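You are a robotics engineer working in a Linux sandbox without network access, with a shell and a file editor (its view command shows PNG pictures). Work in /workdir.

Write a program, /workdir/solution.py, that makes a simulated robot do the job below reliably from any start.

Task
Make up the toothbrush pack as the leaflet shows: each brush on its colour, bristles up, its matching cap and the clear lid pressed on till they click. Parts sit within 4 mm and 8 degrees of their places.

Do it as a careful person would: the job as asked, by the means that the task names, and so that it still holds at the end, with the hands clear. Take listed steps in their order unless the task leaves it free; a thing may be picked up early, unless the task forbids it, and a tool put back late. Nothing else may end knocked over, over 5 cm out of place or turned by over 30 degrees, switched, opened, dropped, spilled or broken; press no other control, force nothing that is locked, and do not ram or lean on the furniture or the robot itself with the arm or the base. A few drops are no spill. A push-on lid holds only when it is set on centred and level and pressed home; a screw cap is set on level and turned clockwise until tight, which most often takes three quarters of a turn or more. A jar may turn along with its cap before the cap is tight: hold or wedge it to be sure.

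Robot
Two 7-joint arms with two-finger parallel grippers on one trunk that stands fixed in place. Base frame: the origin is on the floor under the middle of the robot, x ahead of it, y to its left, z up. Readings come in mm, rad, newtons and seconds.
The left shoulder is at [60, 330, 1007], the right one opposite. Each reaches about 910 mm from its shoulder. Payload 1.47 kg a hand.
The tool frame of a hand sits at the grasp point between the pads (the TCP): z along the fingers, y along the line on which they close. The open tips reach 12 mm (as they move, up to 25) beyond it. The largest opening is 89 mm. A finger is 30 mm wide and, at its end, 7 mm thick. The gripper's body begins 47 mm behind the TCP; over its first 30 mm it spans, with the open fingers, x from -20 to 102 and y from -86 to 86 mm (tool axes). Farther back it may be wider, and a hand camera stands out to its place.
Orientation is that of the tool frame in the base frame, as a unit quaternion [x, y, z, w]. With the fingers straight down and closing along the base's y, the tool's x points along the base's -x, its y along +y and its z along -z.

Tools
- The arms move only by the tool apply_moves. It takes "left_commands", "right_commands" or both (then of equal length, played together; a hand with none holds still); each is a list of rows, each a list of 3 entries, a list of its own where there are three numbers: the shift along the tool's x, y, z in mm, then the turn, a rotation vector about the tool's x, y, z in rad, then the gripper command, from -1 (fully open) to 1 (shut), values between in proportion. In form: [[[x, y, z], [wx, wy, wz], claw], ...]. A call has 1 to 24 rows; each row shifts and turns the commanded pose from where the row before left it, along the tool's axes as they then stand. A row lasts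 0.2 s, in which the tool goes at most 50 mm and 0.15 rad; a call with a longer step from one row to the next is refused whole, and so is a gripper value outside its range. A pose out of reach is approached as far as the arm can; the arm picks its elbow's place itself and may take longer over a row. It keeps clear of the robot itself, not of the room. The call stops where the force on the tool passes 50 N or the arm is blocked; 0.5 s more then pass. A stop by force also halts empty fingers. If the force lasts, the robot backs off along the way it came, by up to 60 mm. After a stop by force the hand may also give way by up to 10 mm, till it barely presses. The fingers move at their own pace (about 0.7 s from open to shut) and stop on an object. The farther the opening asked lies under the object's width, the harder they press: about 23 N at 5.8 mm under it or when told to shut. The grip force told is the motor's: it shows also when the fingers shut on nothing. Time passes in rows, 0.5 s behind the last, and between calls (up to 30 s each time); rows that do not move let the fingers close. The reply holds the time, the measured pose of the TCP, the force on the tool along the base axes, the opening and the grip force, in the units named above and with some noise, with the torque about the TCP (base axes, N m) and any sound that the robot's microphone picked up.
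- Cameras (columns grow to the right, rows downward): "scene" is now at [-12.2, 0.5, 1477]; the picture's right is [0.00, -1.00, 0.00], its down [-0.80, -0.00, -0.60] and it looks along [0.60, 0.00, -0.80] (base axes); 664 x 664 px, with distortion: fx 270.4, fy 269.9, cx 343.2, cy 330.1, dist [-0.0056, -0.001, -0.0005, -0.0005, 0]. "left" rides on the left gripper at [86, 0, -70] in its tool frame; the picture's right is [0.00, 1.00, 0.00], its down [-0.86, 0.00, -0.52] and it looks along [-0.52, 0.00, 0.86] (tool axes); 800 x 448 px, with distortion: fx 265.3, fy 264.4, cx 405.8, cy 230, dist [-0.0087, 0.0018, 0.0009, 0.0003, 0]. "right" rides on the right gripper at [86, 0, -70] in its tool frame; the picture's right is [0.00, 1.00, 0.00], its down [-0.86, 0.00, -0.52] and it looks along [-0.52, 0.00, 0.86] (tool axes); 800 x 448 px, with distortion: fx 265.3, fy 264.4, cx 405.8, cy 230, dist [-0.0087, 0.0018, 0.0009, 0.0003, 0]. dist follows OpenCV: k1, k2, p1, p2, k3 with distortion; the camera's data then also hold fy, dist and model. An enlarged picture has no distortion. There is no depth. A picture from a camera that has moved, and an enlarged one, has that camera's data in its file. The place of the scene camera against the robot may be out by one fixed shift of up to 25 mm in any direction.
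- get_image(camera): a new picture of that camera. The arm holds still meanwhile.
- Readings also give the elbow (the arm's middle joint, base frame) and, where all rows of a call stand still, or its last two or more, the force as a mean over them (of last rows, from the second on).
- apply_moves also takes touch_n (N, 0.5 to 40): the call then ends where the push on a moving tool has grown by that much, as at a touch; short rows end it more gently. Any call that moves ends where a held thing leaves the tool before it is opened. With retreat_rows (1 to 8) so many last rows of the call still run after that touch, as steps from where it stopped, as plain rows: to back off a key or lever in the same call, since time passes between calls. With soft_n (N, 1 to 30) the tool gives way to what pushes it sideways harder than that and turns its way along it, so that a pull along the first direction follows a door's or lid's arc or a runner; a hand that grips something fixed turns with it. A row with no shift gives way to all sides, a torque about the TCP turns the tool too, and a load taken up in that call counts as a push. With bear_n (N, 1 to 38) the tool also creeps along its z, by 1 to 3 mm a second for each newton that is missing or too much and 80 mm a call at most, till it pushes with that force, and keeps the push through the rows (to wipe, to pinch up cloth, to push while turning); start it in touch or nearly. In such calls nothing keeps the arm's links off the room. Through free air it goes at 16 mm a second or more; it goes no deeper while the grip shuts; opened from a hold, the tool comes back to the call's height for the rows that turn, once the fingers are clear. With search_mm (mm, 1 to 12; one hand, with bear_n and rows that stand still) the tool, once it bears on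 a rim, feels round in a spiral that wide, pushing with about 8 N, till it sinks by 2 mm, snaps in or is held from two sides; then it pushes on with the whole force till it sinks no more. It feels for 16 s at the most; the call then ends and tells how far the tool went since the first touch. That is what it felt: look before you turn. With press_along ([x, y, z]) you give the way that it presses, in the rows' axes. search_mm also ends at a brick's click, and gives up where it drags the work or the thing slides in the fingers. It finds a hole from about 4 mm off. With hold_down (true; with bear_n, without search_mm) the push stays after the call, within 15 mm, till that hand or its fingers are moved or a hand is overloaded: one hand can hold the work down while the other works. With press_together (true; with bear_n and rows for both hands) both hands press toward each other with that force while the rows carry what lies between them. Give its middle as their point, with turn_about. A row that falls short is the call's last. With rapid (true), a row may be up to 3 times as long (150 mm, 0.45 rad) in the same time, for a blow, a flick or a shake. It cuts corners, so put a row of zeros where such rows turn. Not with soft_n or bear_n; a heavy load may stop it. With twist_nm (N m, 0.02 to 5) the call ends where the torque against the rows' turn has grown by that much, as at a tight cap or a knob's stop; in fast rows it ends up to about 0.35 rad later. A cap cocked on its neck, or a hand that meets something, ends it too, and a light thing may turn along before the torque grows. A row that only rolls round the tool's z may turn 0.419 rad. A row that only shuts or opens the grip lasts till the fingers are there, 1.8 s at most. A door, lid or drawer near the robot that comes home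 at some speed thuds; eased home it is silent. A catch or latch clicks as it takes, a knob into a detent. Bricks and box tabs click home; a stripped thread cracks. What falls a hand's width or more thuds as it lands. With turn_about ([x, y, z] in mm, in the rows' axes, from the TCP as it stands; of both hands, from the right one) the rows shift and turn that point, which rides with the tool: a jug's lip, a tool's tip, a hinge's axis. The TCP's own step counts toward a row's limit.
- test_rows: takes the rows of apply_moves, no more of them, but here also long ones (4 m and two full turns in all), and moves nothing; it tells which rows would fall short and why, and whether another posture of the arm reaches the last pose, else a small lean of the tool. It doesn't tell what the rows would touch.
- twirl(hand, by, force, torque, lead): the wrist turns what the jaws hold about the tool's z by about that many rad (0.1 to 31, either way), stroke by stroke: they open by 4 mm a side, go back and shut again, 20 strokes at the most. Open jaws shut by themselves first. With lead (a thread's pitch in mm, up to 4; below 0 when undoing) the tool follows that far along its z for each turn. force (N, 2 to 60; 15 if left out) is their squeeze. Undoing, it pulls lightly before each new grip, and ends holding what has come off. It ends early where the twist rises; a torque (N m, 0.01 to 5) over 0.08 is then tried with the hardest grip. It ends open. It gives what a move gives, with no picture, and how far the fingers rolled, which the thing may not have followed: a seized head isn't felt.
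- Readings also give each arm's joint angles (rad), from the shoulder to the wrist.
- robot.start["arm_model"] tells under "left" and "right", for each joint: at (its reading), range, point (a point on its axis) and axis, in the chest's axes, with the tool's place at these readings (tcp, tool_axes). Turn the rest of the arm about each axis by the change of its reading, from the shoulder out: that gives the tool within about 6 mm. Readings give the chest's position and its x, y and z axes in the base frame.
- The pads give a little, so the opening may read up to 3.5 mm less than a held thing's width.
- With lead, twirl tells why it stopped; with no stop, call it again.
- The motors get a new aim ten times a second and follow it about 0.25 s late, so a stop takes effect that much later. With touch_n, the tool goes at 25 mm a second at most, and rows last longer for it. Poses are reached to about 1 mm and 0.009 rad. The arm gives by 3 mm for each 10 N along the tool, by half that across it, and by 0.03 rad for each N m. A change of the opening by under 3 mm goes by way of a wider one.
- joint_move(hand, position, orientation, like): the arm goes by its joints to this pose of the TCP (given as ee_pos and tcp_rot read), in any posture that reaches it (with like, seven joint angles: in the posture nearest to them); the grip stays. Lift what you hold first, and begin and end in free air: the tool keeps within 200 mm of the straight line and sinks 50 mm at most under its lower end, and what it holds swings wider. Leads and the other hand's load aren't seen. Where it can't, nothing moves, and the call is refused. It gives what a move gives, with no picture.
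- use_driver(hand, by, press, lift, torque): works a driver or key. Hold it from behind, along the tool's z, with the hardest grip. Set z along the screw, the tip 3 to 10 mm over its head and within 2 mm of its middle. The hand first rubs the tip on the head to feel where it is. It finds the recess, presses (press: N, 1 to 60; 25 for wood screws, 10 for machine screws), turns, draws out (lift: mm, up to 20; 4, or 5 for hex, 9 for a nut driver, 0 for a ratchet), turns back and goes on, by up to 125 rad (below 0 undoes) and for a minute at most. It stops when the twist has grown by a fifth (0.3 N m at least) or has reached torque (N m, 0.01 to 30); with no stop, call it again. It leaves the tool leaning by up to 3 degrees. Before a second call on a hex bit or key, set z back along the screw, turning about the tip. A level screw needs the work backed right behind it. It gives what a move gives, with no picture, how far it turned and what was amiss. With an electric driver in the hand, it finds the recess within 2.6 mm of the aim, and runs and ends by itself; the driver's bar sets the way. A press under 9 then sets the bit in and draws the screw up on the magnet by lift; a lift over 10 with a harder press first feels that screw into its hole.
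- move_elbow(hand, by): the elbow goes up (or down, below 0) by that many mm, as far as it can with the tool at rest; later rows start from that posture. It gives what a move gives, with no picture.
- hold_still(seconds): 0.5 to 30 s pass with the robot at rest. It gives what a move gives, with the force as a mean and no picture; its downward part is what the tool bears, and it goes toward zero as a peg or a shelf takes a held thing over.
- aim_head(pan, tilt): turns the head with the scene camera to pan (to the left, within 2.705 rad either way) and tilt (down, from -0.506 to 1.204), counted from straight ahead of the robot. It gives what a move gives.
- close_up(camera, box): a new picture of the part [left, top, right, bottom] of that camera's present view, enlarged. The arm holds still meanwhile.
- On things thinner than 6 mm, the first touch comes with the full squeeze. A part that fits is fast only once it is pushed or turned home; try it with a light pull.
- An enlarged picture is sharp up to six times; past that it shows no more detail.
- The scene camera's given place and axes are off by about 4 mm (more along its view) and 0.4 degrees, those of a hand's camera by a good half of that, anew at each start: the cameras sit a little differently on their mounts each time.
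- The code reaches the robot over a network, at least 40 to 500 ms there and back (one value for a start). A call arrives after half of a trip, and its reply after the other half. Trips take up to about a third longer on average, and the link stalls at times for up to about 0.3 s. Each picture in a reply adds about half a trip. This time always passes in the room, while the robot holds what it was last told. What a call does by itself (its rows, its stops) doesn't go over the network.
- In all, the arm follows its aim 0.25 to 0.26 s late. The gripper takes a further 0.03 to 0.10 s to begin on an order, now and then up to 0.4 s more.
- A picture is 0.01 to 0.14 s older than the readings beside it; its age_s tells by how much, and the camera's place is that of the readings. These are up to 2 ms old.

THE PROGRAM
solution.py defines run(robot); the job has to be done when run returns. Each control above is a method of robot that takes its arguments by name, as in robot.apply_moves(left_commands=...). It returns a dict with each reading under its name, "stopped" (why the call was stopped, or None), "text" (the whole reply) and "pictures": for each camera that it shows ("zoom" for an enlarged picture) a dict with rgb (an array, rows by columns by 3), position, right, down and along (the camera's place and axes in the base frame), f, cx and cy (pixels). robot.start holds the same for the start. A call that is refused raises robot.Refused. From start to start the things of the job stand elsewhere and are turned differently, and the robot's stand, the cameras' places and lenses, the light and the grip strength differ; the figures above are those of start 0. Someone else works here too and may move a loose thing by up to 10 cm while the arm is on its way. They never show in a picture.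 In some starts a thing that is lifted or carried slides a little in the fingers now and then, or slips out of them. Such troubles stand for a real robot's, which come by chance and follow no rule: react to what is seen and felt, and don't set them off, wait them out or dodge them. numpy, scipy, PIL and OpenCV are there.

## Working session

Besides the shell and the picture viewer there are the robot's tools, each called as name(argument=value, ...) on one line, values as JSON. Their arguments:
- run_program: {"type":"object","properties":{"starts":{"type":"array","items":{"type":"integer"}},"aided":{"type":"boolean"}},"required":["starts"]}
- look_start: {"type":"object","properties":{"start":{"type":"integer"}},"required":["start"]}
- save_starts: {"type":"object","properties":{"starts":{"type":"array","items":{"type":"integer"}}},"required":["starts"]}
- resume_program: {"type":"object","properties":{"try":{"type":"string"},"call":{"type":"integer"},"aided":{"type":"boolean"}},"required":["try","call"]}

Start 0 reads:
clock: 0.0
left_ee_pos: [338.9, 617.5, 1024.7]
left_tcp_rot: [0.0, 1.0, 0.0, 0.0]
left_ft_force: [0.0, 0.1, -0.7]
left_wrist_torque: [0.01, -0.01, -0.02]
left_finger_gap: 88.6
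left_grip_force: 0.1
left_joint angles: [-0.955, -0.265, 0.136, 2.147, 0.037, 1.257, 2.307]
left_elbow: [48.9, 302.7, 1302.6]
right_ee_pos: [441.1, -140.6, 1048.7]
right_tcp_rot: [0.001, 1.0, 0.0, 0.0]
right_ft_force: [0.1, -0.3, 0.0]
right_wrist_torque: [-0.02, 0.02, -0.01]
right_finger_gap: 89.0
right_grip_force: 0.1
right_joint angles: [1.456, -0.3, -0.867, 1.995, -0.234, 1.351, -2.478]
right_elbow: [92.3, -386.7, 1295.9]
chest position: [0.3, 0.0, 1007.1]
chest axes: [[1.0, -0.0004, 0.0], [0.0004, 1.0, 0.0], [0.0, 0.0, 1.0]]
head pan, tilt: [0.005, 0.927]
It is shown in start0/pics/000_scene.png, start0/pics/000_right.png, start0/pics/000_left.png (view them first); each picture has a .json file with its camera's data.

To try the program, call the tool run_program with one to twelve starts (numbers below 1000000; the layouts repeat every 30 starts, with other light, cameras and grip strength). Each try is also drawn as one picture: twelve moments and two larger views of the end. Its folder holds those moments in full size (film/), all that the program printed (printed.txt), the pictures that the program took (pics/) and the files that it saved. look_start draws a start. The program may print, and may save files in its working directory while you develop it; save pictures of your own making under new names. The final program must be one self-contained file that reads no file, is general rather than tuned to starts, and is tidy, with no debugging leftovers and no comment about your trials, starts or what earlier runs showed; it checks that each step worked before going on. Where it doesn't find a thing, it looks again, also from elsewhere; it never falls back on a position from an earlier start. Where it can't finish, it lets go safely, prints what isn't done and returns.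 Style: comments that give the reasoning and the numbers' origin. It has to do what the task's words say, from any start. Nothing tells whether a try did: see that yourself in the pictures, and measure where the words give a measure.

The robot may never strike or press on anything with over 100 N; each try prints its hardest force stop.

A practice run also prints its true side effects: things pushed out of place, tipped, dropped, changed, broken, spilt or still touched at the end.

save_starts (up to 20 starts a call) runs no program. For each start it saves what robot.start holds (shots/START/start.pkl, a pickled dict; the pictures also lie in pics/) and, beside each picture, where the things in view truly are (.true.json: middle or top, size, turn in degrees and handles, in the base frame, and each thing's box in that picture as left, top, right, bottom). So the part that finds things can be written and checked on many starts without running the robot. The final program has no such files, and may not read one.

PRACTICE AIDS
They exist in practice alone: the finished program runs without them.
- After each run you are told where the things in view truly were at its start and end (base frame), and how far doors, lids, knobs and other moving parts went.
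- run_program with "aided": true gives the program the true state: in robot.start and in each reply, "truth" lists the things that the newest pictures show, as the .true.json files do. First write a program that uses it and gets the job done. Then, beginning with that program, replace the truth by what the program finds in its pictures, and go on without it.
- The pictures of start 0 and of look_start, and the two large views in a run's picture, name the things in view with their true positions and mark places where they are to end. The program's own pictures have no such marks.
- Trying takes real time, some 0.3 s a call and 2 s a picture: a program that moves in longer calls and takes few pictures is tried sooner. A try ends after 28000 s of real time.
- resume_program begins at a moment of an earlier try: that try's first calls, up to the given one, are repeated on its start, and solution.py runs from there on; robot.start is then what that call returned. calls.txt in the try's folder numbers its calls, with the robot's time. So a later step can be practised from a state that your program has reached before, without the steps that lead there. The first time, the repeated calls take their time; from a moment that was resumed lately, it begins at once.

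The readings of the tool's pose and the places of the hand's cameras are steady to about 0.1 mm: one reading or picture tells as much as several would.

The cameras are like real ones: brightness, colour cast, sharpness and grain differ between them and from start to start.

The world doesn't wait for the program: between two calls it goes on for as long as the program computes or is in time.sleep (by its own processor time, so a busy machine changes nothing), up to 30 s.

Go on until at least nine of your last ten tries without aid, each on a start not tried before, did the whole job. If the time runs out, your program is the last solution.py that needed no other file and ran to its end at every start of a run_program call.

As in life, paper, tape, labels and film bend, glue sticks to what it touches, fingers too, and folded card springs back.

```bash
cd /workdir; ls -laR . | head -50; for f in start0/pics/*.json; do echo $f; cat $f; echo; done; nproc; free -g; python3 -c "import cv2, scipy, numpy; print(cv2.__version__, scipy.__version__, numpy.__version__)"
```

```text
.:
total 16
drwxr-xr-x  4 agent agent 4096 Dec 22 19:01 .
drwxr-xr-x 22 root  root  4096 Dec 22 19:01 ..
drwxr-xr-x  2 agent agent 4096 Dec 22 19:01 pics
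drwxr-xr-x  3 agent agent 4096 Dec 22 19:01 start0

./pics:
total 8
drwxr-xr-x 2 agent agent 4096 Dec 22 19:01 .
drwxr-xr-x 4 agent agent 4096 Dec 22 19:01 ..

./start0:
total 12
drwxr-xr-x 3 agent agent 4096 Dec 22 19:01 .
drwxr-xr-x 4 agent agent 4096 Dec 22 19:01 ..
drwxr-xr-x 2 agent agent 4096 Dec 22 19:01 pics

./start0/pics:
total 1464
drwxr-xr-x 2 agent agent   4096 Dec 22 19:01 .
drwxr-xr-x 3 agent agent   4096 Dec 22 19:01 ..
-rw-r--r-- 1 agent agent    273 Jan  1  1970 000_left.json
-rw-r--r-- 1 agent agent 477105 Jan  1  1970 000_left.png
-rw-r--r-- 1 agent agent    273 Jan  1  1970 000_right.json
-rw-r--r-- 1 agent agent 467893 Jan  1  1970 000_right.png
-rw-r--r-- 1 agent agent    271 Jan  1  1970 000_scene.json
-rw-r--r-- 1 agent agent 525683 Jan  1  1970 000_scene.png
start0/pics/000_left.json
{"position": [252.8, 617.6, 1094.1], "right": [0.0029, 1.0, -0.0003], "down": [0.8556, -0.0024, 0.5176], "along": [0.5176, -0.0018, -0.8556], "f": 265.3, "cx": 405.8, "cy": 230.0, "fy": 264.4, "dist": [-0.0087, 0.0018, 0.0009, 0.0003, 0], "model": "radial", "age_s": 0.036}
start0/pics/000_right.json
{"position": [354.6, -140.5, 1118.7], "right": [0.003, 1.0, -0.0003], "down": [0.8557, -0.0025, 0.5175], "along": [0.5175, -0.0018, -0.8557], "f": 265.3, "cx": 405.8, "cy": 230.0, "fy": 264.4, "dist": [-0.0087, 0.0018, 0.0009, 0.0003, 0], "model": "radial", "age_s": 0.023}
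start0/pics/000_scene.json
{"position": [-12.2, 0.5, 1477.0], "right": [0.0048, -1.0, 0.0], "down": [-0.7996, -0.0039, -0.6005], "along": [0.6005, 0.0029, -0.7996], "f": 270.4, "cx": 343.2, "cy": 330.1, "fy": 269.9, "dist": [-0.0056, -0.001, -0.0005, -0.0005, 0], "model": "radial", "age_s": 0.028}
2
               total        used        free      shared  buff/cache   available
Mem:               3           0           3           0           0           3
Swap:              0           0           0
4.12.0 1.16.1 2.3.5
```

View /workdir/start0/pics/000_scene.png

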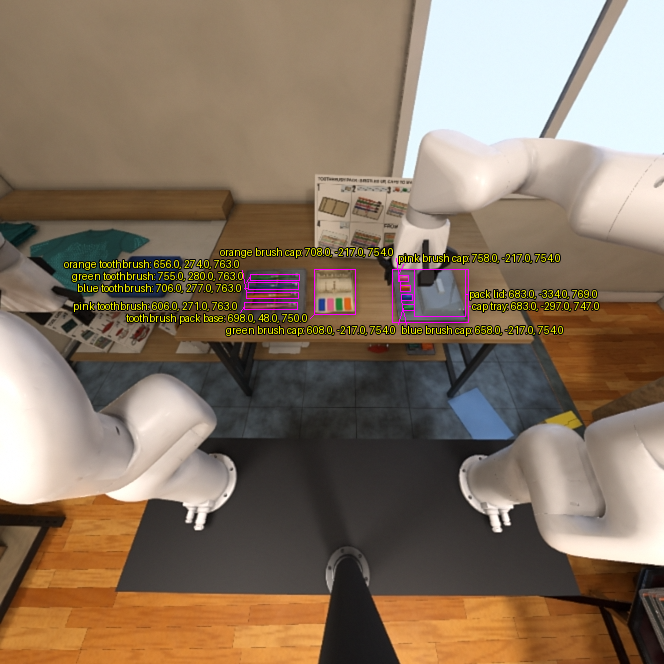

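View /workdir/start0/pics/000_right.png

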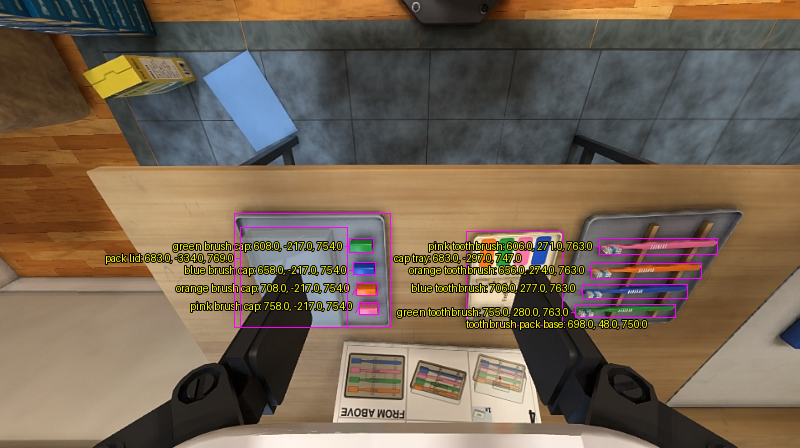

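View /workdir/start0/pics/000_left.png

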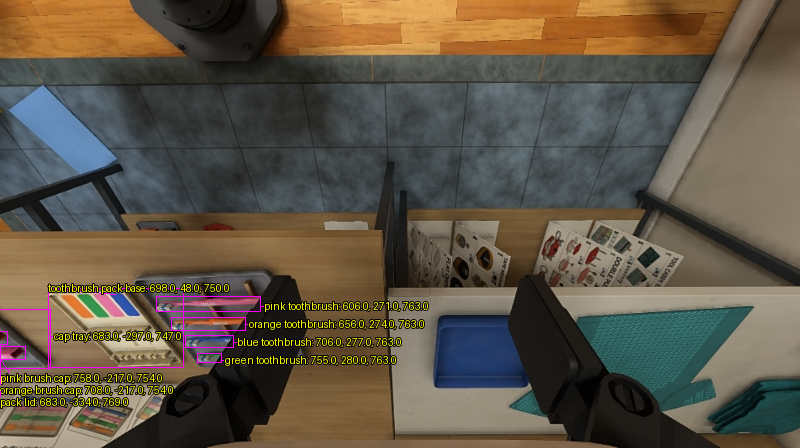

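save_starts(starts=[0,1,2,3,4,5,6,7,8,9,10,11,12,13,14,15,16,17,18,19])

```text
shots/0: start.pkl, pics/000_scene.true.json, pics/000_right.true.json, pics/000_left.true.json
shots/1: start.pkl, pics/000_scene.true.json, pics/000_right.true.json, pics/000_left.true.json
shots/2: start.pkl, pics/000_scene.true.json, pics/000_right.true.json, pics/000_left.true.json
shots/3: start.pkl, pics/000_scene.true.json, pics/000_right.true.json, pics/000_left.true.json
shots/4: start.pkl, pics/000_scene.true.json, pics/000_right.true.json, pics/000_left.true.json
shots/5: start.pkl, pics/000_scene.true.json, pics/000_right.true.json, pics/000_left.true.json
shots/6: start.pkl, pics/000_scene.true.json, pics/000_right.true.json, pics/000_left.true.json
shots/7: start.pkl, pics/000_scene.true.json, pics/000_right.true.json, pics/000_left.true.json
shots/8: start.pkl, pics/000_scene.true.json, pics/000_right.true.json, pics/000_left.true.json
shots/9: start.pkl, pics/000_scene.true.json, pics/000_right.true.json, pics/000_left.true.json
shots/10: start.pkl, pics/000_scene.true.json, pics/000_right.true.json, pics/000_left.true.json
shots/11: start.pkl, pics/000_scene.true.json, pics/000_right.true.json, pics/000_left.true.json
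shots/12: start.pkl, pics/000_scene.true.json, pics/000_right.true.json, pics/000_left.true.json
shots/13: start.pkl, pics/000_scene.true.json, pics/000_right.true.json, pics/000_left.true.json
shots/14: start.pkl, pics/000_scene.true.json, pics/000_right.true.json, pics/000_left.true.json
shots/15: start.pkl, pics/000_scene.true.json, pics/000_right.true.json, pics/000_left.true.json
shots/16: start.pkl, pics/000_scene.true.json, pics/000_right.true.json, pics/000_left.true.json
shots/17: start.pkl, pics/000_scene.true.json, pics/000_right.true.json, pics/000_left.true.json
shots/18: start.pkl, pics/000_scene.true.json, pics/000_right.true.json, pics/000_left.true.json
shots/19: start.pkl, pics/000_scene.true.json, pics/000_right.true.json, pics/000_left.true.json
```

```bash
cd /workdir; ls shots shots/0 shots/0/pics; cat shots/0/pics/*scene.true.json; python3 -c "
import pickle
d=pickle.load(open('shots/0/start.pkl','rb'))
for k,v in d.items():
    if k=='pictures':
        for c,p in v.items(): print(c,{a:(b if a!='rgb' else b.shape) for a,b in p.items()})
    else: print(k,v)
"
```

```text
shots:
0
1
10
11
12
13
14
15
16
17
18
19
2
3
4
5
6
7
8
9

shots/0:
pics
start.pkl

shots/0/pics:
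000_left.json
000_left.png
000_left.true.json
000_right.json
000_right.png
000_right.true.json
000_scene.json
000_scene.png
000_scene.true.json
{"time_s": 0.0, "things": [{"name": "toothbrush pack base", "centre": [698.0, 48.0, 750.0], "size": [214.0, 146.0, 21.0], "yaw": -177.0, "tilt": 0, "foot_top_z": [740.0, 761.0], "box": [314, 269, 355, 314]}, {"name": "blue toothbrush", "centre": [706.0, 277.0, 763.0], "size": [12.0, 16.0, 185.0], "yaw": -177.0, "tilt": 90, "foot_top_z": [755.0, 771.0], "box": [248, 282, 298, 289]}, {"name": "pink toothbrush", "centre": [606.0, 271.0, 763.0], "size": [12.0, 16.0, 185.0], "yaw": -177.0, "tilt": 90, "foot_top_z": [755.0, 771.0], "box": [244, 302, 297, 309]}, {"name": "green toothbrush", "centre": [755.0, 280.0, 763.0], "size": [12.0, 16.0, 185.0], "yaw": -177.0, "tilt": 90, "foot_top_z": [755.0, 771.0], "box": [250, 274, 299, 280]}, {"name": "orange toothbrush", "centre": [656.0, 274.0, 763.0], "size": [12.0, 16.0, 185.0], "yaw": -177.0, "tilt": 90, "foot_top_z": [755.0, 771.0], "box": [246, 292, 298, 298]}, {"name": "blue brush cap", "centre": [658.0, -217.0, 754.0], "size": [16.0, 20.0, 36.0], "yaw": 180.0, "tilt": 90, "foot_top_z": [744.0, 764.0], "box": [401, 294, 412, 300]}, {"name": "pink brush cap", "centre": [758.0, -217.0, 754.0], "size": [16.0, 20.0, 36.0], "yaw": 180.0, "tilt": 90, "foot_top_z": [744.0, 764.0], "box": [398, 275, 408, 281]}, {"name": "green brush cap", "centre": [608.0, -217.0, 754.0], "size": [16.0, 20.0, 36.0], "yaw": 180.0, "tilt": 90, "foot_top_z": [744.0, 764.0], "box": [402, 304, 414, 310]}, {"name": "orange brush cap", "centre": [708.0, -217.0, 754.0], "size": [16.0, 20.0, 36.0], "yaw": 180.0, "tilt": 90, "foot_top_z": [744.0, 764.0], "box": [400, 285, 410, 291]}, {"name": "pack lid", "centre": [683.0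, -334.0, 769.0], "size": [207.0, 139.0, 50.0], "yaw": 0.0, "tilt": 0, "foot_top_z": [744.0, 794.0], "box": [414, 269, 465, 316]}, {"name": "cap tray", "centre": [683.0, -297.0, 747.0], "size": [240.0, 260.0, 14.0], "yaw": -90.0, "tilt": 0, "foot_top_z": [740.0, 754.0], "box": [392, 269, 468, 322]}]}stopped None
text clock: 0.0
left_ee_pos: [338.9, 617.5, 1024.7]
left_tcp_rot: [0.0, 1.0, 0.0, 0.0]
left_ft_force: [0.0, 0.1, -0.7]
left_wrist_torque: [0.01, -0.01, -0.02]
left_finger_gap: 88.6
left_grip_force: 0.1
left_joint angles: [-0.955, -0.265, 0.136, 2.147, 0.037, 1.257, 2.307]
left_elbow: [48.9, 302.7, 1302.6]
right_ee_pos: [441.1, -140.6, 1048.7]
right_tcp_rot: [0.001, 1.0, 0.0, 0.0]
right_ft_force: [0.1, -0.3, 0.0]
right_wrist_torque: [-0.02, 0.02, -0.01]
right_finger_gap: 89.0
right_grip_force: 0.1
right_joint angles: [1.456, -0.3, -0.867, 1.995, -0.234, 1.351, -2.478]
right_elbow: [92.3, -386.7, 1295.9]
chest position: [0.3, 0.0, 1007.1]
chest axes: [[1.0, -0.0004, 0.0], [0.0004, 1.0, 0.0], [0.0, 0.0, 1.0]]
head pan, tilt: [0.005, 0.927]
clock 0.0
left_ee_pos [338.9, 617.5, 1024.7]
left_tcp_rot [0.0, 1.0, 0.0, 0.0]
left_ft_force [0.0, 0.1, -0.7]
left_wrist_torque [0.01, -0.01, -0.02]
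left_finger_gap 88.6
left_grip_force 0.1
left_joint angles [-0.955, -0.265, 0.136, 2.147, 0.037, 1.257, 2.307]
left_elbow [48.9, 302.7, 1302.6]
right_ee_pos [441.1, -140.6, 1048.7]
right_tcp_rot [0.001, 1.0, 0.0, 0.0]
right_ft_force [0.1, -0.3, 0.0]
right_wrist_torque [-0.02, 0.02, -0.01]
right_finger_gap 89.0
right_grip_force 0.1
right_joint angles [1.456, -0.3, -0.867, 1.995, -0.234, 1.351, -2.478]
right_elbow [92.3, -386.7, 1295.9]
chest position [0.3, 0.0, 1007.1]
chest axes [[1.0, -0.0004, 0.0], [0.0004, 1.0, 0.0], [0.0, 0.0, 1.0]]
head pan, tilt [0.005, 0.927]
scene {'position': array([-1.220e+01,  5.000e-01,  1.477e+03]), 'right': array([ 0.0048, -1.    ,  0.    ]), 'down': array([-0.7996, -0.0039, -0.6005]), 'along': array([ 0.6005,  0.0029, -0.7996]), 'f': 270.4, 'cx': 343.2, 'cy': 330.1, 'fy': 269.9, 'dist': array([-0.0056, -0.001 , -0.0005, -0.0005,  0.    ]), 'model': 'radial', 'age_s': 0.028, 'rgb': (664, 664, 3)}
right {'position': array([ 354.6, -140.5, 1118.7]), 'right': array([ 3.e-03,  1.e+00, -3.e-04]), 'down': array([ 0.8557, -0.0025,  0.5175]), 'along': array([ 0.5175, -0.0018, -0.8557]), 'f': 265.3, 'cx': 405.8, 'cy': 230.0, 'fy': 264.4, 'dist': array([-0.0087,  0.0018,  0.0009,  0.0003,  0.    ]), 'model': 'radial', 'age_s': 0.023, 'rgb': (448, 800, 3)}
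left {'position': array([ 252.8,  617.6, 1094.1]), 'right': array([ 2.9e-03,  1.0e+00, -3.0e-04]), 'down': array([ 0.8556, -0.0024,  0.5176]), 'along': array([ 0.5176, -0.0018, -0.8556]), 'f': 265.3, 'cx': 405.8, 'cy': 230.0, 'fy': 264.4, 'dist': array([-0.0087,  0.0018,  0.0009,  0.0003,  0.    ]), 'model': 'radial', 'age_s': 0.036, 'rgb': (448, 800, 3)}
arm_model {'left': {'at': [-0.95417, -0.26477, 0.13614, 2.14693, 0.03718, 1.25716, 2.30733], 'range': [[-3.05433, 3.05433], [-2.02458, 2.05949], [-3.05433, 3.05433], [-0.05236, 3.15905], [-3.05433, 3.05433], [-1.65806, 3.10669], [-3.05433, 3.05433]], 'point': [[60.0, 330.0, 0.0], [60.0, 330.0, 0.0], [15.7, 267.5, 282.8], [50.5, 304.3, 296.4], [287.5, 561.4, 264.4], [287.5, 561.4, 264.4], [338.6, 617.7, 167.4]], 'axis': [[0.0, 0.0, -1.0], [-0.8159, 0.5783, 0.0], [0.1513, 0.2134, -0.9652], [-0.7326, 0.6797, 0.0355], [-0.6389, -0.7047, 0.3085], [-0.7408, 0.6717, 0.0001], [0.0, -0.0001, 1.0]], 'slides': [False, False, False, False, False, False, False], 'tcp': [338.6, 617.8, 17.6], 'tool_axes': [[-1.0, -0.0001, 0.0], [-0.0001, 1.0, 0.0001], [0.0, 0.0001, -1.0]]}, 'right': {'at': [1.45508, -0.30072, -0.8676, 1.99526, -0.23353, 1.35019, -2.47889], 'range': [[-3.05433, 3.05433], [-2.02458, 2.05949], [-3.05433, 3.05433], [-0.05236, 3.15905], [-3.05433, 3.05433], [-1.65806, 3.10669], [-3.05433, 3.05433]], 'point': [[60.0, -330.0, 0.0], [60.0, -330.0, 0.0], [50.0, -416.2, 279.9], [93.5, -388.6, 289.9], [381.1, -187.1, 288.5], [381.1, -187.1, 288.5], [441.0, -140.4, 191.5]], 'axis': [[0.0, 0.0, 1.0], [-0.9933, 0.1155, 0.0], [-0.0342, -0.2942, 0.9551], [-0.5582, 0.7983, 0.2259], [0.7695, 0.6, -0.2189], [-0.6148, 0.7886, 0.0002], [-0.0001, 0.0002, -1.0]], 'slides': [False, False, False, False, False, False, False], 'tcp': [441.0, -140.4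, 41.7], 'tool_axes': [[-1.0, 0.0005, 0.0001], [0.0005, 1.0, 0.0002], [-0.0001, 0.0002, -1.0]]}}
```

save_starts(starts=[20,21,22,23,24,25,26,27,28,29])

```text
shots/20: start.pkl, pics/000_scene.true.json, pics/000_right.true.json, pics/000_left.true.json
shots/21: start.pkl, pics/000_scene.true.json, pics/000_right.true.json, pics/000_left.true.json
shots/22: start.pkl, pics/000_scene.true.json, pics/000_right.true.json, pics/000_left.true.json
shots/23: start.pkl, pics/000_scene.true.json, pics/000_right.true.json, pics/000_left.true.json
shots/24: start.pkl, pics/000_scene.true.json, pics/000_right.true.json, pics/000_left.true.json
shots/25: start.pkl, pics/000_scene.true.json, pics/000_right.true.json, pics/000_left.true.json
shots/26: start.pkl, pics/000_scene.true.json, pics/000_right.true.json, pics/000_left.true.json
shots/27: start.pkl, pics/000_scene.true.json, pics/000_right.true.json, pics/000_left.true.json
shots/28: start.pkl, pics/000_scene.true.json, pics/000_right.true.json, pics/000_left.true.json
shots/29: start.pkl, pics/000_scene.true.json, pics/000_right.true.json, pics/000_left.true.json
```

```bash
cd /workdir; python3 -c "
import pickle,json
for s in range(30):
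    d=pickle.load(open(f'shots/{s}/start.pkl','rb'))
    T={}
    for c in ['scene','left','right']:
        for t in json.load(open(f'shots/{s}/pics/000_{c}.true.json'))['things']: T[t['name']]=t
    print(s,'L',d['left_ee_pos'],'R',d['right_ee_pos'],'chest',d['chest position'],d['head pan, tilt'], d['scene']['position'])
    for n,t in T.items(): print('     ',n,t['centre'],t['size'],t['yaw'],t['tilt'],t['foot_top_z'])
" > truth_all.txt; head -72 truth_all.txt; grep -E '^[0-9]' truth_all.txt
python3 -c "
from PIL import Image
W=Image.new('RGB',(5*400,6*300))
for s in range(30):
    im=Image.open(f'/workdir/shots/{s}/pics/000_scene.png').crop((132,120,532,420))
    W.paste(im,((s%5)*400,(s//5)*300))
W.save('/workdir/all_scene.png')
"
```

```text
Traceback (most recent call last):
  File "<string>", line 8, in <module>
    print(s,'L',d['left_ee_pos'],'R',d['right_ee_pos'],'chest',d['chest position'],d['head pan, tilt'], d['scene']['position'])
                                                                                                        ~^^^^^^^^^
KeyError: 'scene'
```

View /workdir/all_scene.png

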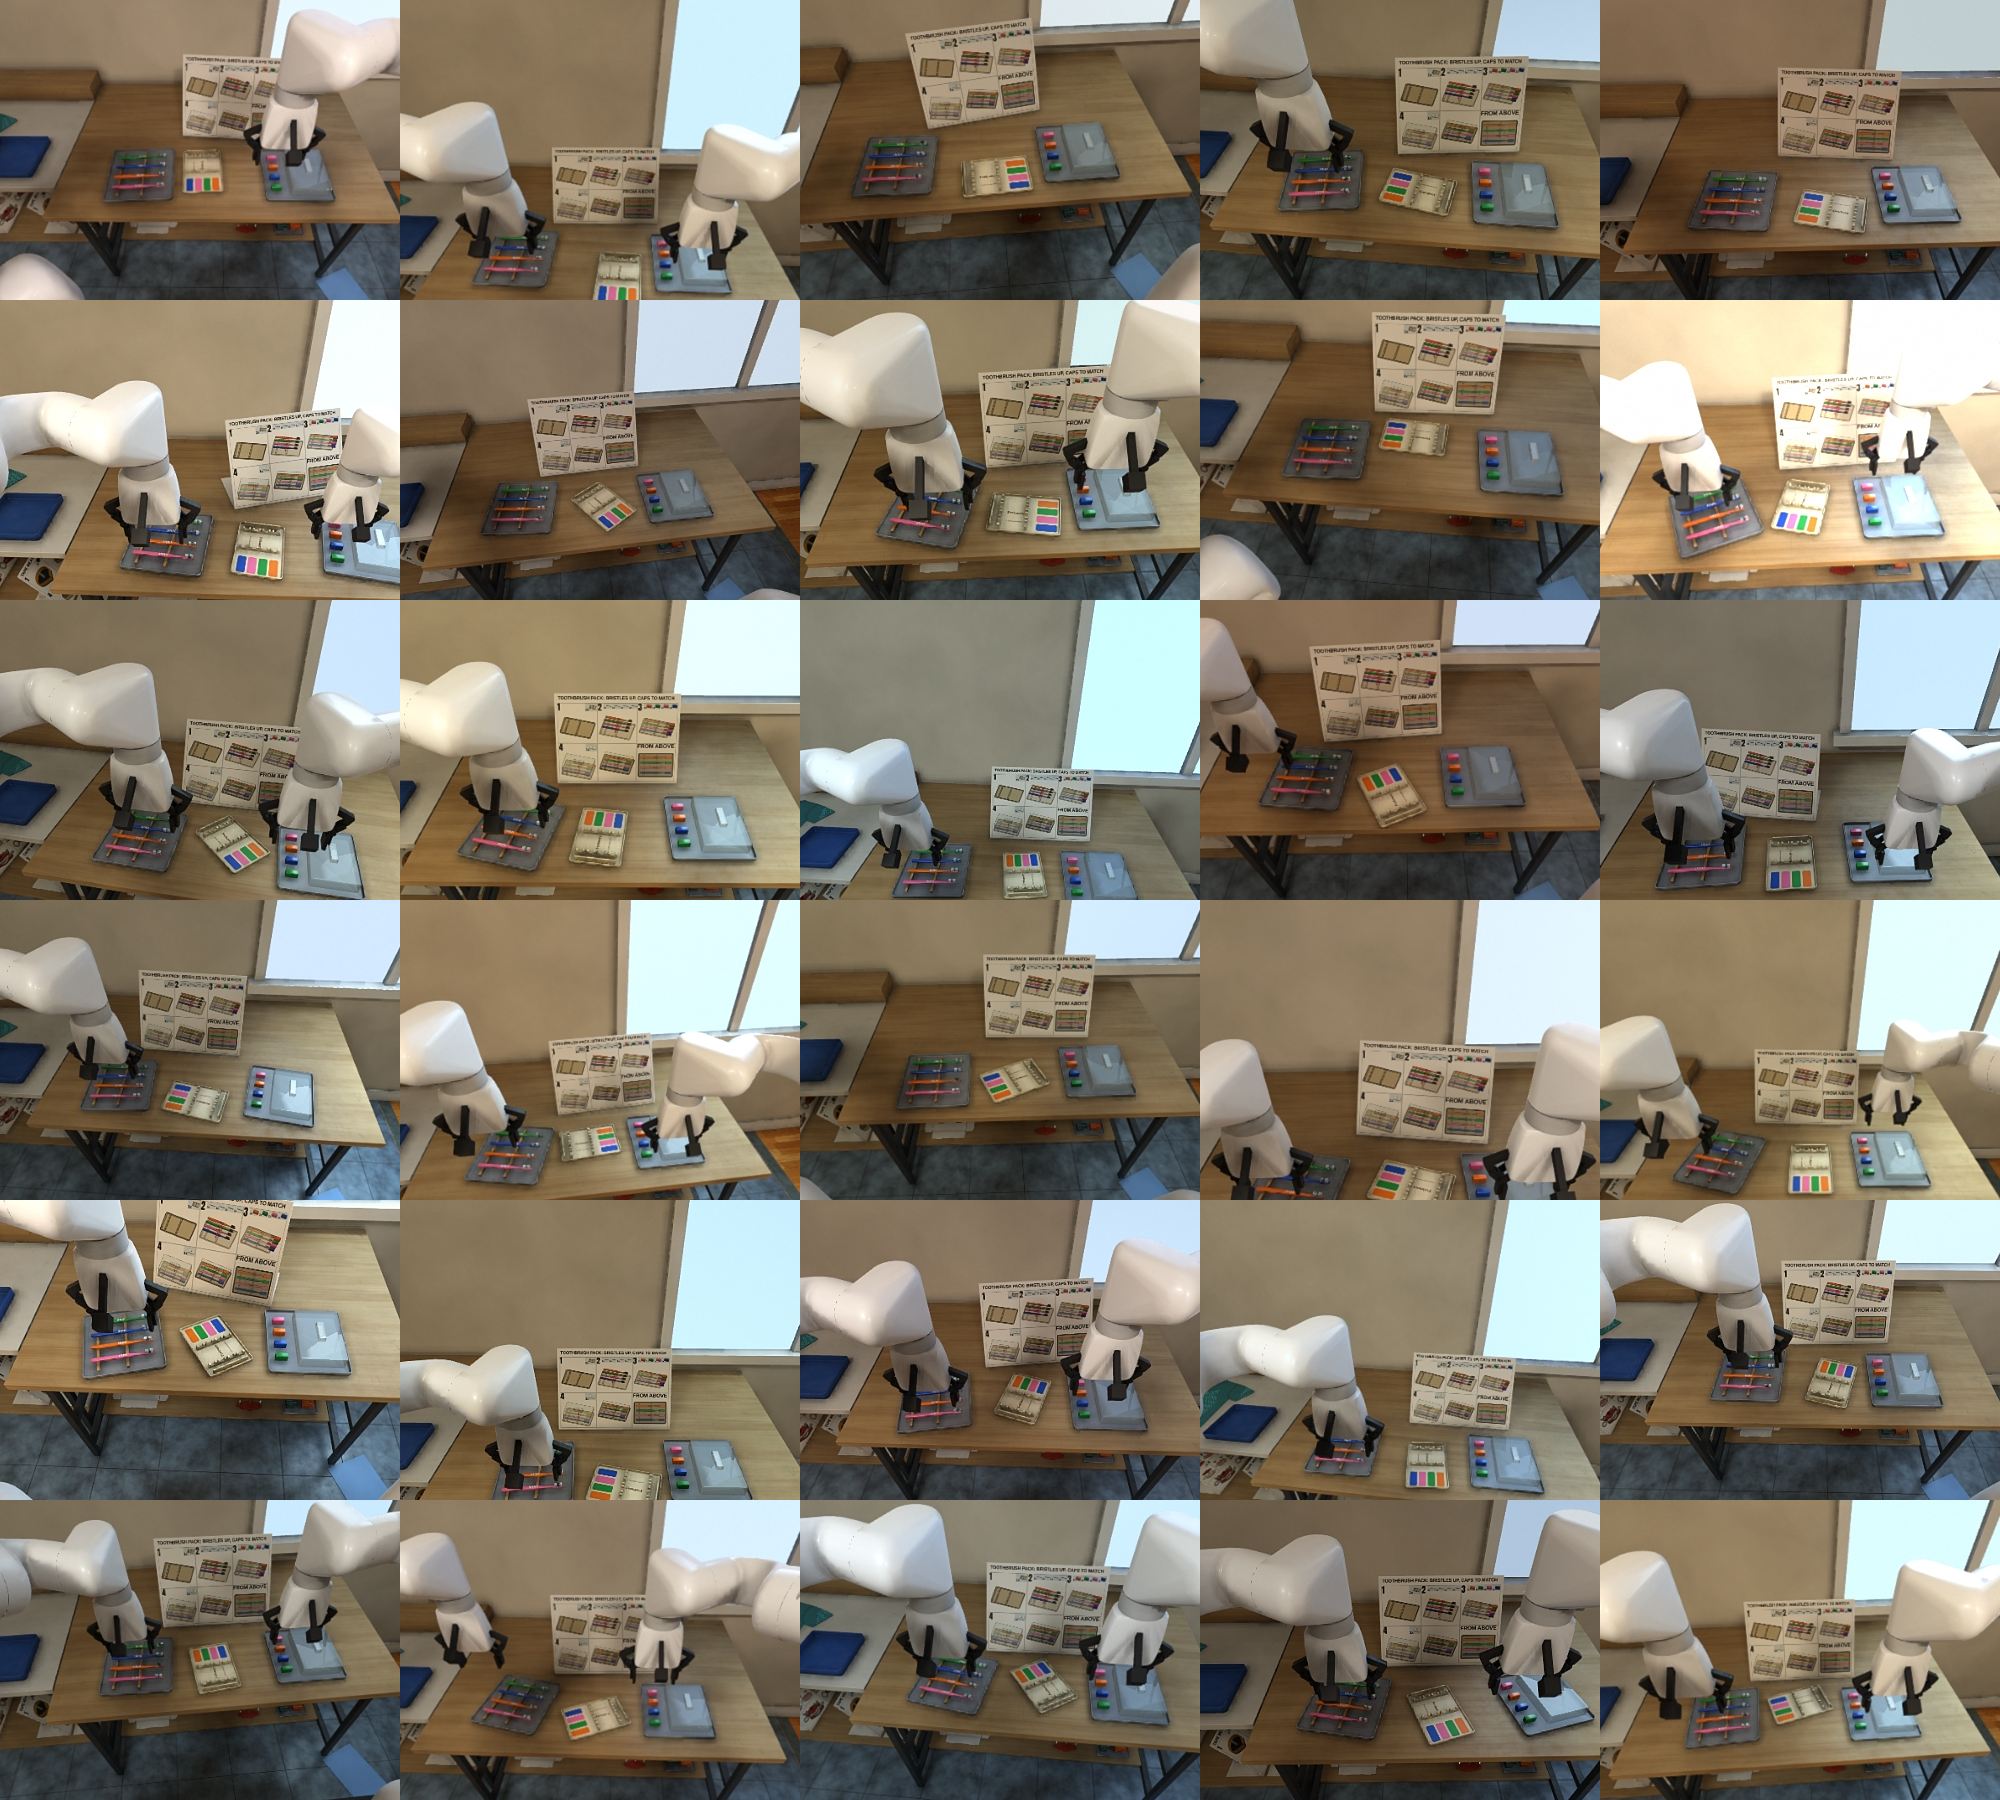

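```bash
cd /workdir; python3 -c "
import pickle,json
for s in range(30):
    d=pickle.load(open(f'shots/{s}/start.pkl','rb'))
    T={}
    for c in ['scene','left','right']:
        for t in json.load(open(f'shots/{s}/pics/000_{c}.true.json'))['things']: T[t['name']]=t
    g=lambda n: (T[n]['centre'],T[n]['yaw']) if n in T else None
    print(s,'base',g('toothbrush pack base'),'pinkB',g('pink toothbrush'),'grB',g('green toothbrush'),'grC',g('green brush cap'),'pkC',g('pink brush cap'),'lid',g('pack lid'))
for s in range(30):
    d=pickle.load(open(f'shots/{s}/start.pkl','rb'))
    p=d['pictures']
    print(s,'L',d['left_ee_pos'],d['left_tcp_rot'],'R',d['right_ee_pos'],d['right_tcp_rot'],'chest',d['chest position'],d['head pan, tilt'], p['scene']['position'],p['scene']['f'],p['left']['f'],p['right']['f'],p['left']['rgb'].shape)
print(d.keys())
" 
```

```text
0 base ([698.0, 48.0, 750.0], -177.0) pinkB ([606.0, 271.0, 763.0], -177.0) grB ([755.0, 280.0, 763.0], -177.0) grC ([608.0, -217.0, 754.0], 180.0) pkC ([758.0, -217.0, 754.0], 180.0) lid ([683.0, -334.0, 769.0], 0.0)
1 base ([604.0, -10.0, 750.0], 177.0) pinkB ([612.0, 348.0, 763.0], 180.0) grB ([762.0, 347.0, 763.0], 180.0) grC ([608.0, -167.0, 754.0], 180.0) pkC ([758.0, -167.0, 754.0], 180.0) lid ([683.0, -284.0, 769.0], 0.0)
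2 base ([646.0, -26.0, 750.0], -87.0) pinkB ([650.0, 294.0, 763.0], 178.0) grB ([800.0, 287.0, 763.0], 178.0) grC ([658.0, -217.0, 754.0], 180.0) pkC ([808.0, -217.0, 754.0], 180.0) lid ([733.0, -334.0, 769.0], 0.0)
3 base ([664.0, 38.0, 750.0], 78.0) pinkB ([616.0, 336.0, 763.0], -172.0) grB ([765.0, 356.0, 763.0], -172.0) grC ([608.0, -167.0, 754.0], 180.0) pkC ([758.0, -167.0, 754.0], 180.0) lid ([683.0, -284.0, 769.0], 0.0)
4 base ([664.0, -76.0, 750.0], 77.0) pinkB ([648.0, 237.0, 763.0], 175.0) grB ([798.0, 225.0, 763.0], 175.0) grC ([658.0, -267.0, 754.0], 180.0) pkC ([808.0, -267.0, 754.0], 180.0) lid ([733.0, -384.0, 769.0], 0.0)
5 base ([698.0, -107.0, 750.0], 171.0) pinkB ([650.0, 178.0, 763.0], 174.0) grB ([799.0, 163.0, 763.0], 174.0) grC ([659.0, -331.0, 754.0], 170.0) pkC ([807.0, -358.0, 754.0], 170.0) lid ([713.0, -460.0, 769.0], -10.0)
6 base ([666.0, -71.0, 750.0], -145.0) pinkB ([626.0, 239.0, 763.0], 173.0) grB ([775.0, 222.0, 763.0], 173.0) grC ([608.0, -267.0, 754.0], 180.0) pkC ([758.0, -267.0, 754.0], 180.0) lid ([683.0, -384.0, 769.0], 0.0)
7 base ([625.0, -77.0, 750.0], -99.0) pinkB ([588.0, 227.0, 763.0], 166.0) grB ([734.0, 191.0, 763.0], 166.0) grC ([608.0, -267.0, 754.0], 180.0) pkC ([758.0, -267.0, 754.0], 180.0) lid ([683.0, -384.0, 769.0], 0.0)
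8 base ([763.0, 83.0, 750.0], 86.0) pinkB ([614.0, 352.0, 763.0], -178.0) grB ([764.0, 357.0, 763.0], -178.0) grC ([608.0, -167.0, 754.0], 180.0) pkC ([758.0, -167.0, 754.0], 180.0) lid ([683.0, -284.0, 769.0], 0.0)
9 base ([693.0, -1.0, 750.0], 166.0) pinkB ([600.0, 245.0, 763.0], -159.0) grB ([740.0, 299.0, 763.0], -159.0) grC ([608.0, -217.0, 754.0], 180.0) pkC ([758.0, -217.0, 754.0], 180.0) lid ([683.0, -334.0, 769.0], 0.0)
10 base ([709.0, 73.0, 750.0], -135.0) pinkB ([608.0, 367.0, 763.0], 179.0) grB ([758.0, 363.0, 763.0], 179.0) grC ([608.0, -117.0, 754.0], 180.0) pkC ([758.0, -117.0, 754.0], 180.0) lid ([683.0, -234.0, 769.0], 0.0)
11 base ([644.0, 28.0, 750.0], -7.0) pinkB ([593.0, 311.0, 763.0], 166.0) grB ([738.0, 276.0, 763.0], 166.0) grC ([608.0, -217.0, 754.0], 180.0) pkC ([758.0, -217.0, 754.0], 180.0) lid ([683.0, -334.0, 769.0], 0.0)
12 base ([687.0, 17.0, 750.0], 6.0) pinkB ([612.0, 340.0, 763.0], -176.0) grB ([762.0, 349.0, 763.0], -176.0) grC ([608.0, -167.0, 754.0], 180.0) pkC ([758.0, -167.0, 754.0], 180.0) lid ([683.0, -284.0, 769.0], 0.0)
13 base ([611.0, 39.0, 750.0], 25.0) pinkB ([612.0, 308.0, 763.0], 174.0) grB ([762.0, 294.0, 763.0], 174.0) grC ([608.0, -167.0, 754.0], 180.0) pkC ([758.0, -167.0, 754.0], 180.0) lid ([683.0, -284.0, 769.0], 0.0)
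14 base ([689.0, 49.0, 750.0], -178.0) pinkB ([653.0, 315.0, 763.0], -177.0) grB ([803.0, 324.0, 763.0], -177.0) grC ([658.0, -167.0, 754.0], 180.0) pkC ([808.0, -167.0, 754.0], 180.0) lid ([733.0, -284.0, 769.0], 0.0)
15 base ([620.0, 110.0, 750.0], 78.0) pinkB ([609.0, 397.0, 763.0], -177.0) grB ([759.0, 405.0, 763.0], -177.0) grC ([610.0, -107.0, 754.0], 172.0) pkC ([758.0, -129.0, 754.0], 172.0) lid ([667.0, -234.0, 769.0], -8.0)
16 base ([701.0, -20.0, 750.0], -85.0) pinkB ([613.0, 271.0, 763.0], 168.0) grB ([759.0, 240.0, 763.0], 168.0) grC ([608.0, -217.0, 754.0], 180.0) pkC ([758.0, -217.0, 754.0], 180.0) lid ([683.0, -334.0, 769.0], 0.0)
17 base ([694.0, -50.0, 750.0], 114.0) pinkB ([628.0, 228.0, 763.0], -179.0) grB ([778.0, 230.0, 763.0], -179.0) grC ([658.0, -267.0, 754.0], 180.0) pkC ([808.0, -267.0, 754.0], 180.0) lid ([733.0, -384.0, 769.0], 0.0)
18 base ([694.0, -30.0, 750.0], 71.0) pinkB ([620.0, 305.0, 763.0], 169.0) grB ([768.0, 277.0, 763.0], 169.0) grC ([608.0, -217.0, 754.0], 180.0) pkC ([758.0, -217.0, 754.0], 180.0) lid ([683.0, -334.0, 769.0], 0.0)
19 base ([637.0, -19.0, 750.0], -180.0) pinkB ([609.0, 319.0, 763.0], 166.0) grB ([754.0, 282.0, 763.0], 166.0) grC ([608.0, -217.0, 754.0], 180.0) pkC ([758.0, -217.0, 754.0], 180.0) lid ([683.0, -334.0, 769.0], 0.0)
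20 base ([657.0, 31.0, 750.0], 30.0) pinkB ([586.0, 299.0, 763.0], -167.0) grB ([732.0, 333.0, 763.0], -167.0) grC ([608.0, -167.0, 754.0], 180.0) pkC ([758.0, -167.0, 754.0], 180.0) lid ([683.0, -284.0, 769.0], 0.0)
21 base ([601.0, -40.0, 750.0], 78.0) pinkB ([583.0, 240.0, 763.0], -174.0) grB ([733.0, 255.0, 763.0], -174.0) grC ([608.0, -217.0, 754.0], 180.0) pkC ([758.0, -217.0, 754.0], 180.0) lid ([683.0, -334.0, 769.0], 0.0)
22 base ([691.0, -15.0, 750.0], -18.0) pinkB ([590.0, 281.0, 763.0], -170.0) grB ([738.0, 305.0, 763.0], -170.0) grC ([608.0, -217.0, 754.0], 180.0) pkC ([758.0, -217.0, 754.0], 180.0) lid ([683.0, -334.0, 769.0], 0.0)
23 base ([687.0, 28.0, 750.0], -175.0) pinkB ([653.0, 344.0, 763.0], -178.0) grB ([803.0, 349.0, 763.0], -178.0) grC ([658.0, -167.0, 754.0], 180.0) pkC ([808.0, -167.0, 754.0], 180.0) lid ([733.0, -284.0, 769.0], 0.0)
24 base ([665.0, -45.0, 750.0], -15.0) pinkB ([625.0, 260.0, 763.0], 179.0) grB ([774.0, 257.0, 763.0], 179.0) grC ([608.0, -217.0, 754.0], 180.0) pkC ([758.0, -217.0, 754.0], 180.0) lid ([683.0, -334.0, 769.0], 0.0)
25 base ([653.0, -68.0, 750.0], 7.0) pinkB ([615.0, 199.0, 763.0], 179.0) grB ([765.0, 195.0, 763.0], 179.0) grC ([608.0, -317.0, 754.0], 180.0) pkC ([758.0, -317.0, 754.0], 180.0) lid ([683.0, -434.0, 769.0], 0.0)
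26 base ([638.0, 90.0, 750.0], 112.0) pinkB ([628.0, 398.0, 763.0], 167.0) grB ([774.0, 364.0, 763.0], 167.0) grC ([608.0, -117.0, 754.0], 180.0) pkC ([758.0, -117.0, 754.0], 180.0) lid ([683.0, -234.0, 769.0], 0.0)
27 base ([690.0, -21.0, 750.0], 33.0) pinkB ([607.0, 295.0, 763.0], 170.0) grB ([754.0, 270.0, 763.0], 170.0) grC ([608.0, -217.0, 754.0], 180.0) pkC ([758.0, -217.0, 754.0], 180.0) lid ([683.0, -334.0, 769.0], 0.0)
28 base ([646.0, -88.0, 750.0], -162.0) pinkB ([620.0, 219.0, 763.0], 169.0) grB ([767.0, 191.0, 763.0], 169.0) grC ([611.0, -362.0, 754.0], -165.0) pkC ([755.0, -322.0, 754.0], -165.0) lid ([714.0, -455.0, 769.0], 15.0)
29 base ([742.0, -13.0, 750.0], 107.0) pinkB ([626.0, 251.0, 763.0], -176.0) grB ([776.0, 262.0, 763.0], -176.0) grC ([608.0, -217.0, 754.0], 180.0) pkC ([758.0, -217.0, 754.0], 180.0) lid ([683.0, -334.0, 769.0], 0.0)
0 L [338.9, 617.5, 1024.7] [0.0, 1.0, 0.0, 0.0] R [441.1, -140.6, 1048.7] [0.001, 1.0, 0.0, 0.0] chest [0.3, 0.0, 1007.1] [0.005, 0.927] [-1.220e+01  5.000e-01  1.477e+03] 270.4 265.3 265.3 (448, 800, 3)
1 L [408.7, 217.5, 1086.0] [0.0, 1.0, 0.0, 0.0] R [427.8, -176.8, 1049.3] [0.001, 1.0, 0.0, 0.001] chest [-0.0, -0.2, 1007.1] [0.028, 0.665] [   4.9    3.  1503. ] 287.0 265.3 265.3 (448, 800, 3)
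2 L [345.3, 611.2, 1026.2] [0.0, 1.0, 0.0, 0.0] R [447.5, -671.2, 1026.1] [0.0, 1.0, 0.0, 0.0] chest [0.0, 0.1, 1006.9] [-0.089, 0.948] [ -14.2   -7.9 1475.1] 310.0 265.3 265.3 (448, 800, 3)
3 L [407.9, 218.9, 1086.0] [0.0, 1.0, 0.0, 0.0] R [470.6, -642.7, 1046.4] [0.0, 1.0, 0.0, 0.0] chest [-0.1, -0.0, 1006.9] [0.084, 0.885] [  -9.4    7.8 1480.9] 321.5 265.3 265.3 (448, 800, 3)
4 L [456.6, 660.5, 1022.4] [0.0, 1.0, 0.0, 0.0] R [337.5, -618.7, 1029.4] [0.0, 1.0, 0.0, 0.0] chest [0.1, -0.0, 1006.9] [-0.031, 0.838] [  -5.7   -3.  1485.4] 318.0 265.3 265.3 (448, 800, 3)
5 L [443.8, 130.3, 1049.7] [0.001, 1.0, 0.0, 0.0] R [535.5, -250.4, 980.0] [0.001, 1.0, 0.0, 0.0] chest [-0.1, 0.0, 1007.1] [0.045, 0.707] [   2.5    4.7 1498.5] 337.5 265.3 265.3 (448, 800, 3)
6 L [453.5, 664.0, 1049.4] [0.0, 1.0, 0.0, 0.0] R [339.9, -616.3, 1028.5] [0.0, 1.0, 0.0, 0.0] chest [0.1, -0.0, 1007.0] [-0.136, 0.843] [  -6.9  -13.1 1484.9] 267.2 265.3 265.3 (448, 800, 3)
7 L [380.1, 94.5, 1081.6] [0.0, 1.0, 0.0, 0.0] R [416.2, -202.5, 1083.4] [0.001, 1.0, 0.0, 0.0] chest [-0.0, -0.1, 1007.0] [-0.049, 0.86] [  -7.4   -4.6 1483.2] 322.8 265.3 265.3 (448, 800, 3)
8 L [317.6, 636.6, 1060.8] [0.0, 1.0, 0.0, 0.0] R [477.6, -633.4, 981.4] [0.0, 1.0, 0.0, 0.0] chest [-0.0, -0.0, 1007.0] [0.089, 0.976] [ -16.5    7.7 1472.7] 312.7 265.3 265.3 (448, 800, 3)
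9 L [491.4, 209.6, 992.6] [0.0, 1.0, 0.0, 0.001] R [576.4, -220.6, 991.0] [0.0, 1.0, 0.0, 0.0] chest [0.1, -0.1, 1007.1] [-0.052, 0.845] [  -6.3   -5.1 1484.8] 322.1 265.3 265.3 (448, 800, 3)
10 L [414.1, 206.4, 1086.1] [0.0, 1.0, 0.0, 0.0] R [455.5, -83.0, 1049.5] [0.0, 1.0, 0.0, 0.0] chest [0.2, 0.0, 1007.1] [0.173, 0.714] [7.0000e-01 1.7900e+01 1.4979e+03] 321.7 265.3 265.3 (448, 800, 3)
11 L [430.2, 170.7, 1046.2] [0.001, 1.0, 0.0, 0.0] R [457.6, -659.0, 1007.6] [0.0, 1.0, 0.0, 0.0] chest [-0.1, -0.1, 1007.1] [0.016, 0.784] [  -2.1    1.6 1490.6] 325.8 265.3 265.3 (448, 800, 3)
12 L [451.1, 271.1, 1045.3] [0.0, 1.0, 0.0, 0.0] R [468.8, -645.2, 1005.4] [0.0, 1.0, 0.0, 0.0] chest [-0.1, -0.1, 1006.9] [0.066, 0.618] [   7.     7.3 1508. ] 271.9 265.3 265.3 (448, 800, 3)
13 L [494.9, 296.9, 993.5] [0.0, 1.0, 0.0, 0.0] R [467.1, -647.1, 1022.1] [0.0, 1.0, 0.0, 0.0] chest [-0.0, -0.1, 1007.0] [-0.017, 0.923] [ -11.9   -1.6 1477.5] 311.9 265.3 265.3 (448, 800, 3)
14 L [421.8, 189.9, 1073.4] [0.0, 1.0, 0.0, 0.0] R [477.5, -204.9, 986.7] [0.001, 1.0, 0.0, 0.0] chest [-0.0, 0.1, 1006.8] [-0.03, 0.665] [   4.9   -3.1 1502.9] 331.2 265.3 265.3 (448, 800, 3)
15 L [461.1, 280.2, 1030.8] [0.0, 1.0, 0.0, 0.0] R [398.5, -543.8, 1077.4] [0.0, 1.0, 0.0, 0.0] chest [-0.1, 0.1, 1007.3] [0.07, 0.904] [ -10.6    6.4 1479.2] 267.1 265.3 265.3 (448, 800, 3)
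16 L [423.3, 187.4, 1080.1] [0.0, 1.0, 0.0, 0.0] R [435.9, -225.2, 999.2] [0.001, 1.0, 0.0, 0.0] chest [-0.0, -0.2, 1007.1] [-0.131, 0.705] [   1.8  -13.6 1498.8] 272.0 265.3 265.3 (448, 800, 3)
17 L [453.2, 664.6, 1031.8] [0.0, 1.0, 0.0, 0.0] R [340.3, -615.9, 1028.1] [0.0, 1.0, 0.0, 0.0] chest [0.1, -0.1, 1007.0] [-0.03, 0.906] [ -10.6   -2.6 1479. ] 283.1 265.3 265.3 (448, 800, 3)
18 L [481.2, 237.8, 999.3] [0.0, 1.0, 0.0, 0.0] R [411.4, -211.6, 1050.2] [0.001, 1.0, 0.0, 0.0] chest [0.1, 0.0, 1007.0] [-0.044, 0.646] [   5.7   -4.6 1504.9] 362.8 265.3 265.3 (448, 800, 3)
19 L [436.0, 259.8, 1058.0] [0.0, 1.0, 0.0, 0.0] R [605.1, -232.2, 991.0] [0.001, 1.0, 0.0, 0.0] chest [-0.1, -0.1, 1006.9] [-0.012, 0.672] [ 4.5000e+00 -1.2000e+00  1.5023e+03] 274.7 265.3 265.3 (448, 800, 3)
20 L [420.3, 193.9, 1054.1] [0.0, 1.0, 0.0, 0.0] R [465.3, -649.6, 1030.1] [0.0, 1.0, 0.0, 0.0] chest [-0.2, 0.0, 1007.0] [0.037, 1.021] [ -20.     3.  1468.9] 321.0 265.3 265.3 (448, 800, 3)
21 L [433.3, 162.5, 1008.5] [0.0, 1.0, 0.0, 0.0] R [349.7, -606.4, 1040.7] [0.0, 1.0, 0.0, 0.0] chest [0.1, 0.0, 1007.1] [0.023, 0.665] [   4.9    2.4 1503. ] 304.4 265.3 265.3 (448, 800, 3)
22 L [421.1, 191.8, 1025.1] [0.0, 1.0, 0.0, 0.0] R [432.7, -164.4, 1056.7] [0.001, 1.0, 0.0, 0.001] chest [-0.0, -0.0, 1007.0] [0.042, 0.871] [  -8.1    4.  1482.2] 286.3 265.3 265.3 (448, 800, 3)
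23 L [420.0, 194.6, 1074.0] [0.001, 1.0, 0.0, 0.0] R [469.6, -644.1, 999.6] [0.0, 1.0, 0.0, 0.0] chest [0.1, -0.0, 1007.0] [0.134, 0.649] [   4.7   14.4 1504.6] 272.0 265.3 265.3 (448, 800, 3)
24 L [438.7, 147.7, 1062.2] [0.0, 1.0, 0.0, 0.0] R [353.1, -602.8, 1047.4] [0.0, 1.0, 0.0, 0.0] chest [0.1, 0.3, 1007.0] [0.023, 0.939] [ -13.1    2.  1476. ] 273.1 265.3 265.3 (448, 800, 3)
25 L [526.2, 154.3, 976.1] [0.0, 1.0, 0.0, 0.0] R [501.7, -251.6, 1000.6] [0.0, 1.0, 0.0, 0.0] chest [-0.1, -0.1, 1007.1] [-0.099, 0.983] [ -17.2   -8.5 1472.1] 277.2 265.3 265.3 (448, 800, 3)
26 L [552.1, 363.5, 1046.3] [-0.001, 1.0, 0.0, 0.001] R [519.0, -74.4, 1034.1] [0.0, 1.0, 0.0, 0.0] chest [0.0, 0.0, 1007.1] [0.031, 0.824] [  -4.7    3.2 1486.7] 277.8 265.3 265.3 (448, 800, 3)
27 L [420.2, 193.9, 1059.0] [0.0, 1.0, 0.0, 0.0] R [438.1, -150.0, 1057.6] [0.001, 1.0, 0.0, 0.001] chest [0.0, 0.1, 1007.0] [0.094, 0.908] [ -11.2    8.5 1478.8] 294.3 265.3 265.3 (448, 800, 3)
28 L [443.4, 132.1, 1043.7] [0.0, 1.0, 0.0, 0.0] R [417.0, -200.9, 1081.2] [0.001, 1.0, 0.0, 0.0] chest [0.1, -0.0, 1007.1] [-0.016, 0.834] [  -5.4   -1.6 1485.7] 316.9 265.3 265.3 (448, 800, 3)
29 L [418.5, 197.3, 1080.4] [0.001, 1.0, 0.0, 0.0] R [416.0, -202.8, 1059.2] [0.001, 1.0, 0.0, 0.0] chest [-0.0, -0.0, 1007.0] [-0.077, 0.81] [  -4.    -7.5 1488. ] 280.9 265.3 265.3 (448, 800, 3)
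dict_keys(['stopped', 'text', 'clock', 'left_ee_pos', 'left_tcp_rot', 'left_ft_force', 'left_wrist_torque', 'left_finger_gap', 'left_grip_force', 'left_joint angles', 'left_elbow', 'right_ee_pos', 'right_tcp_rot', 'right_ft_force', 'right_wrist_torque', 'right_finger_gap', 'right_grip_force', 'right_joint angles', 'right_elbow', 'chest position', 'chest axes', 'head pan, tilt', 'pictures', 'arm_model'])
```

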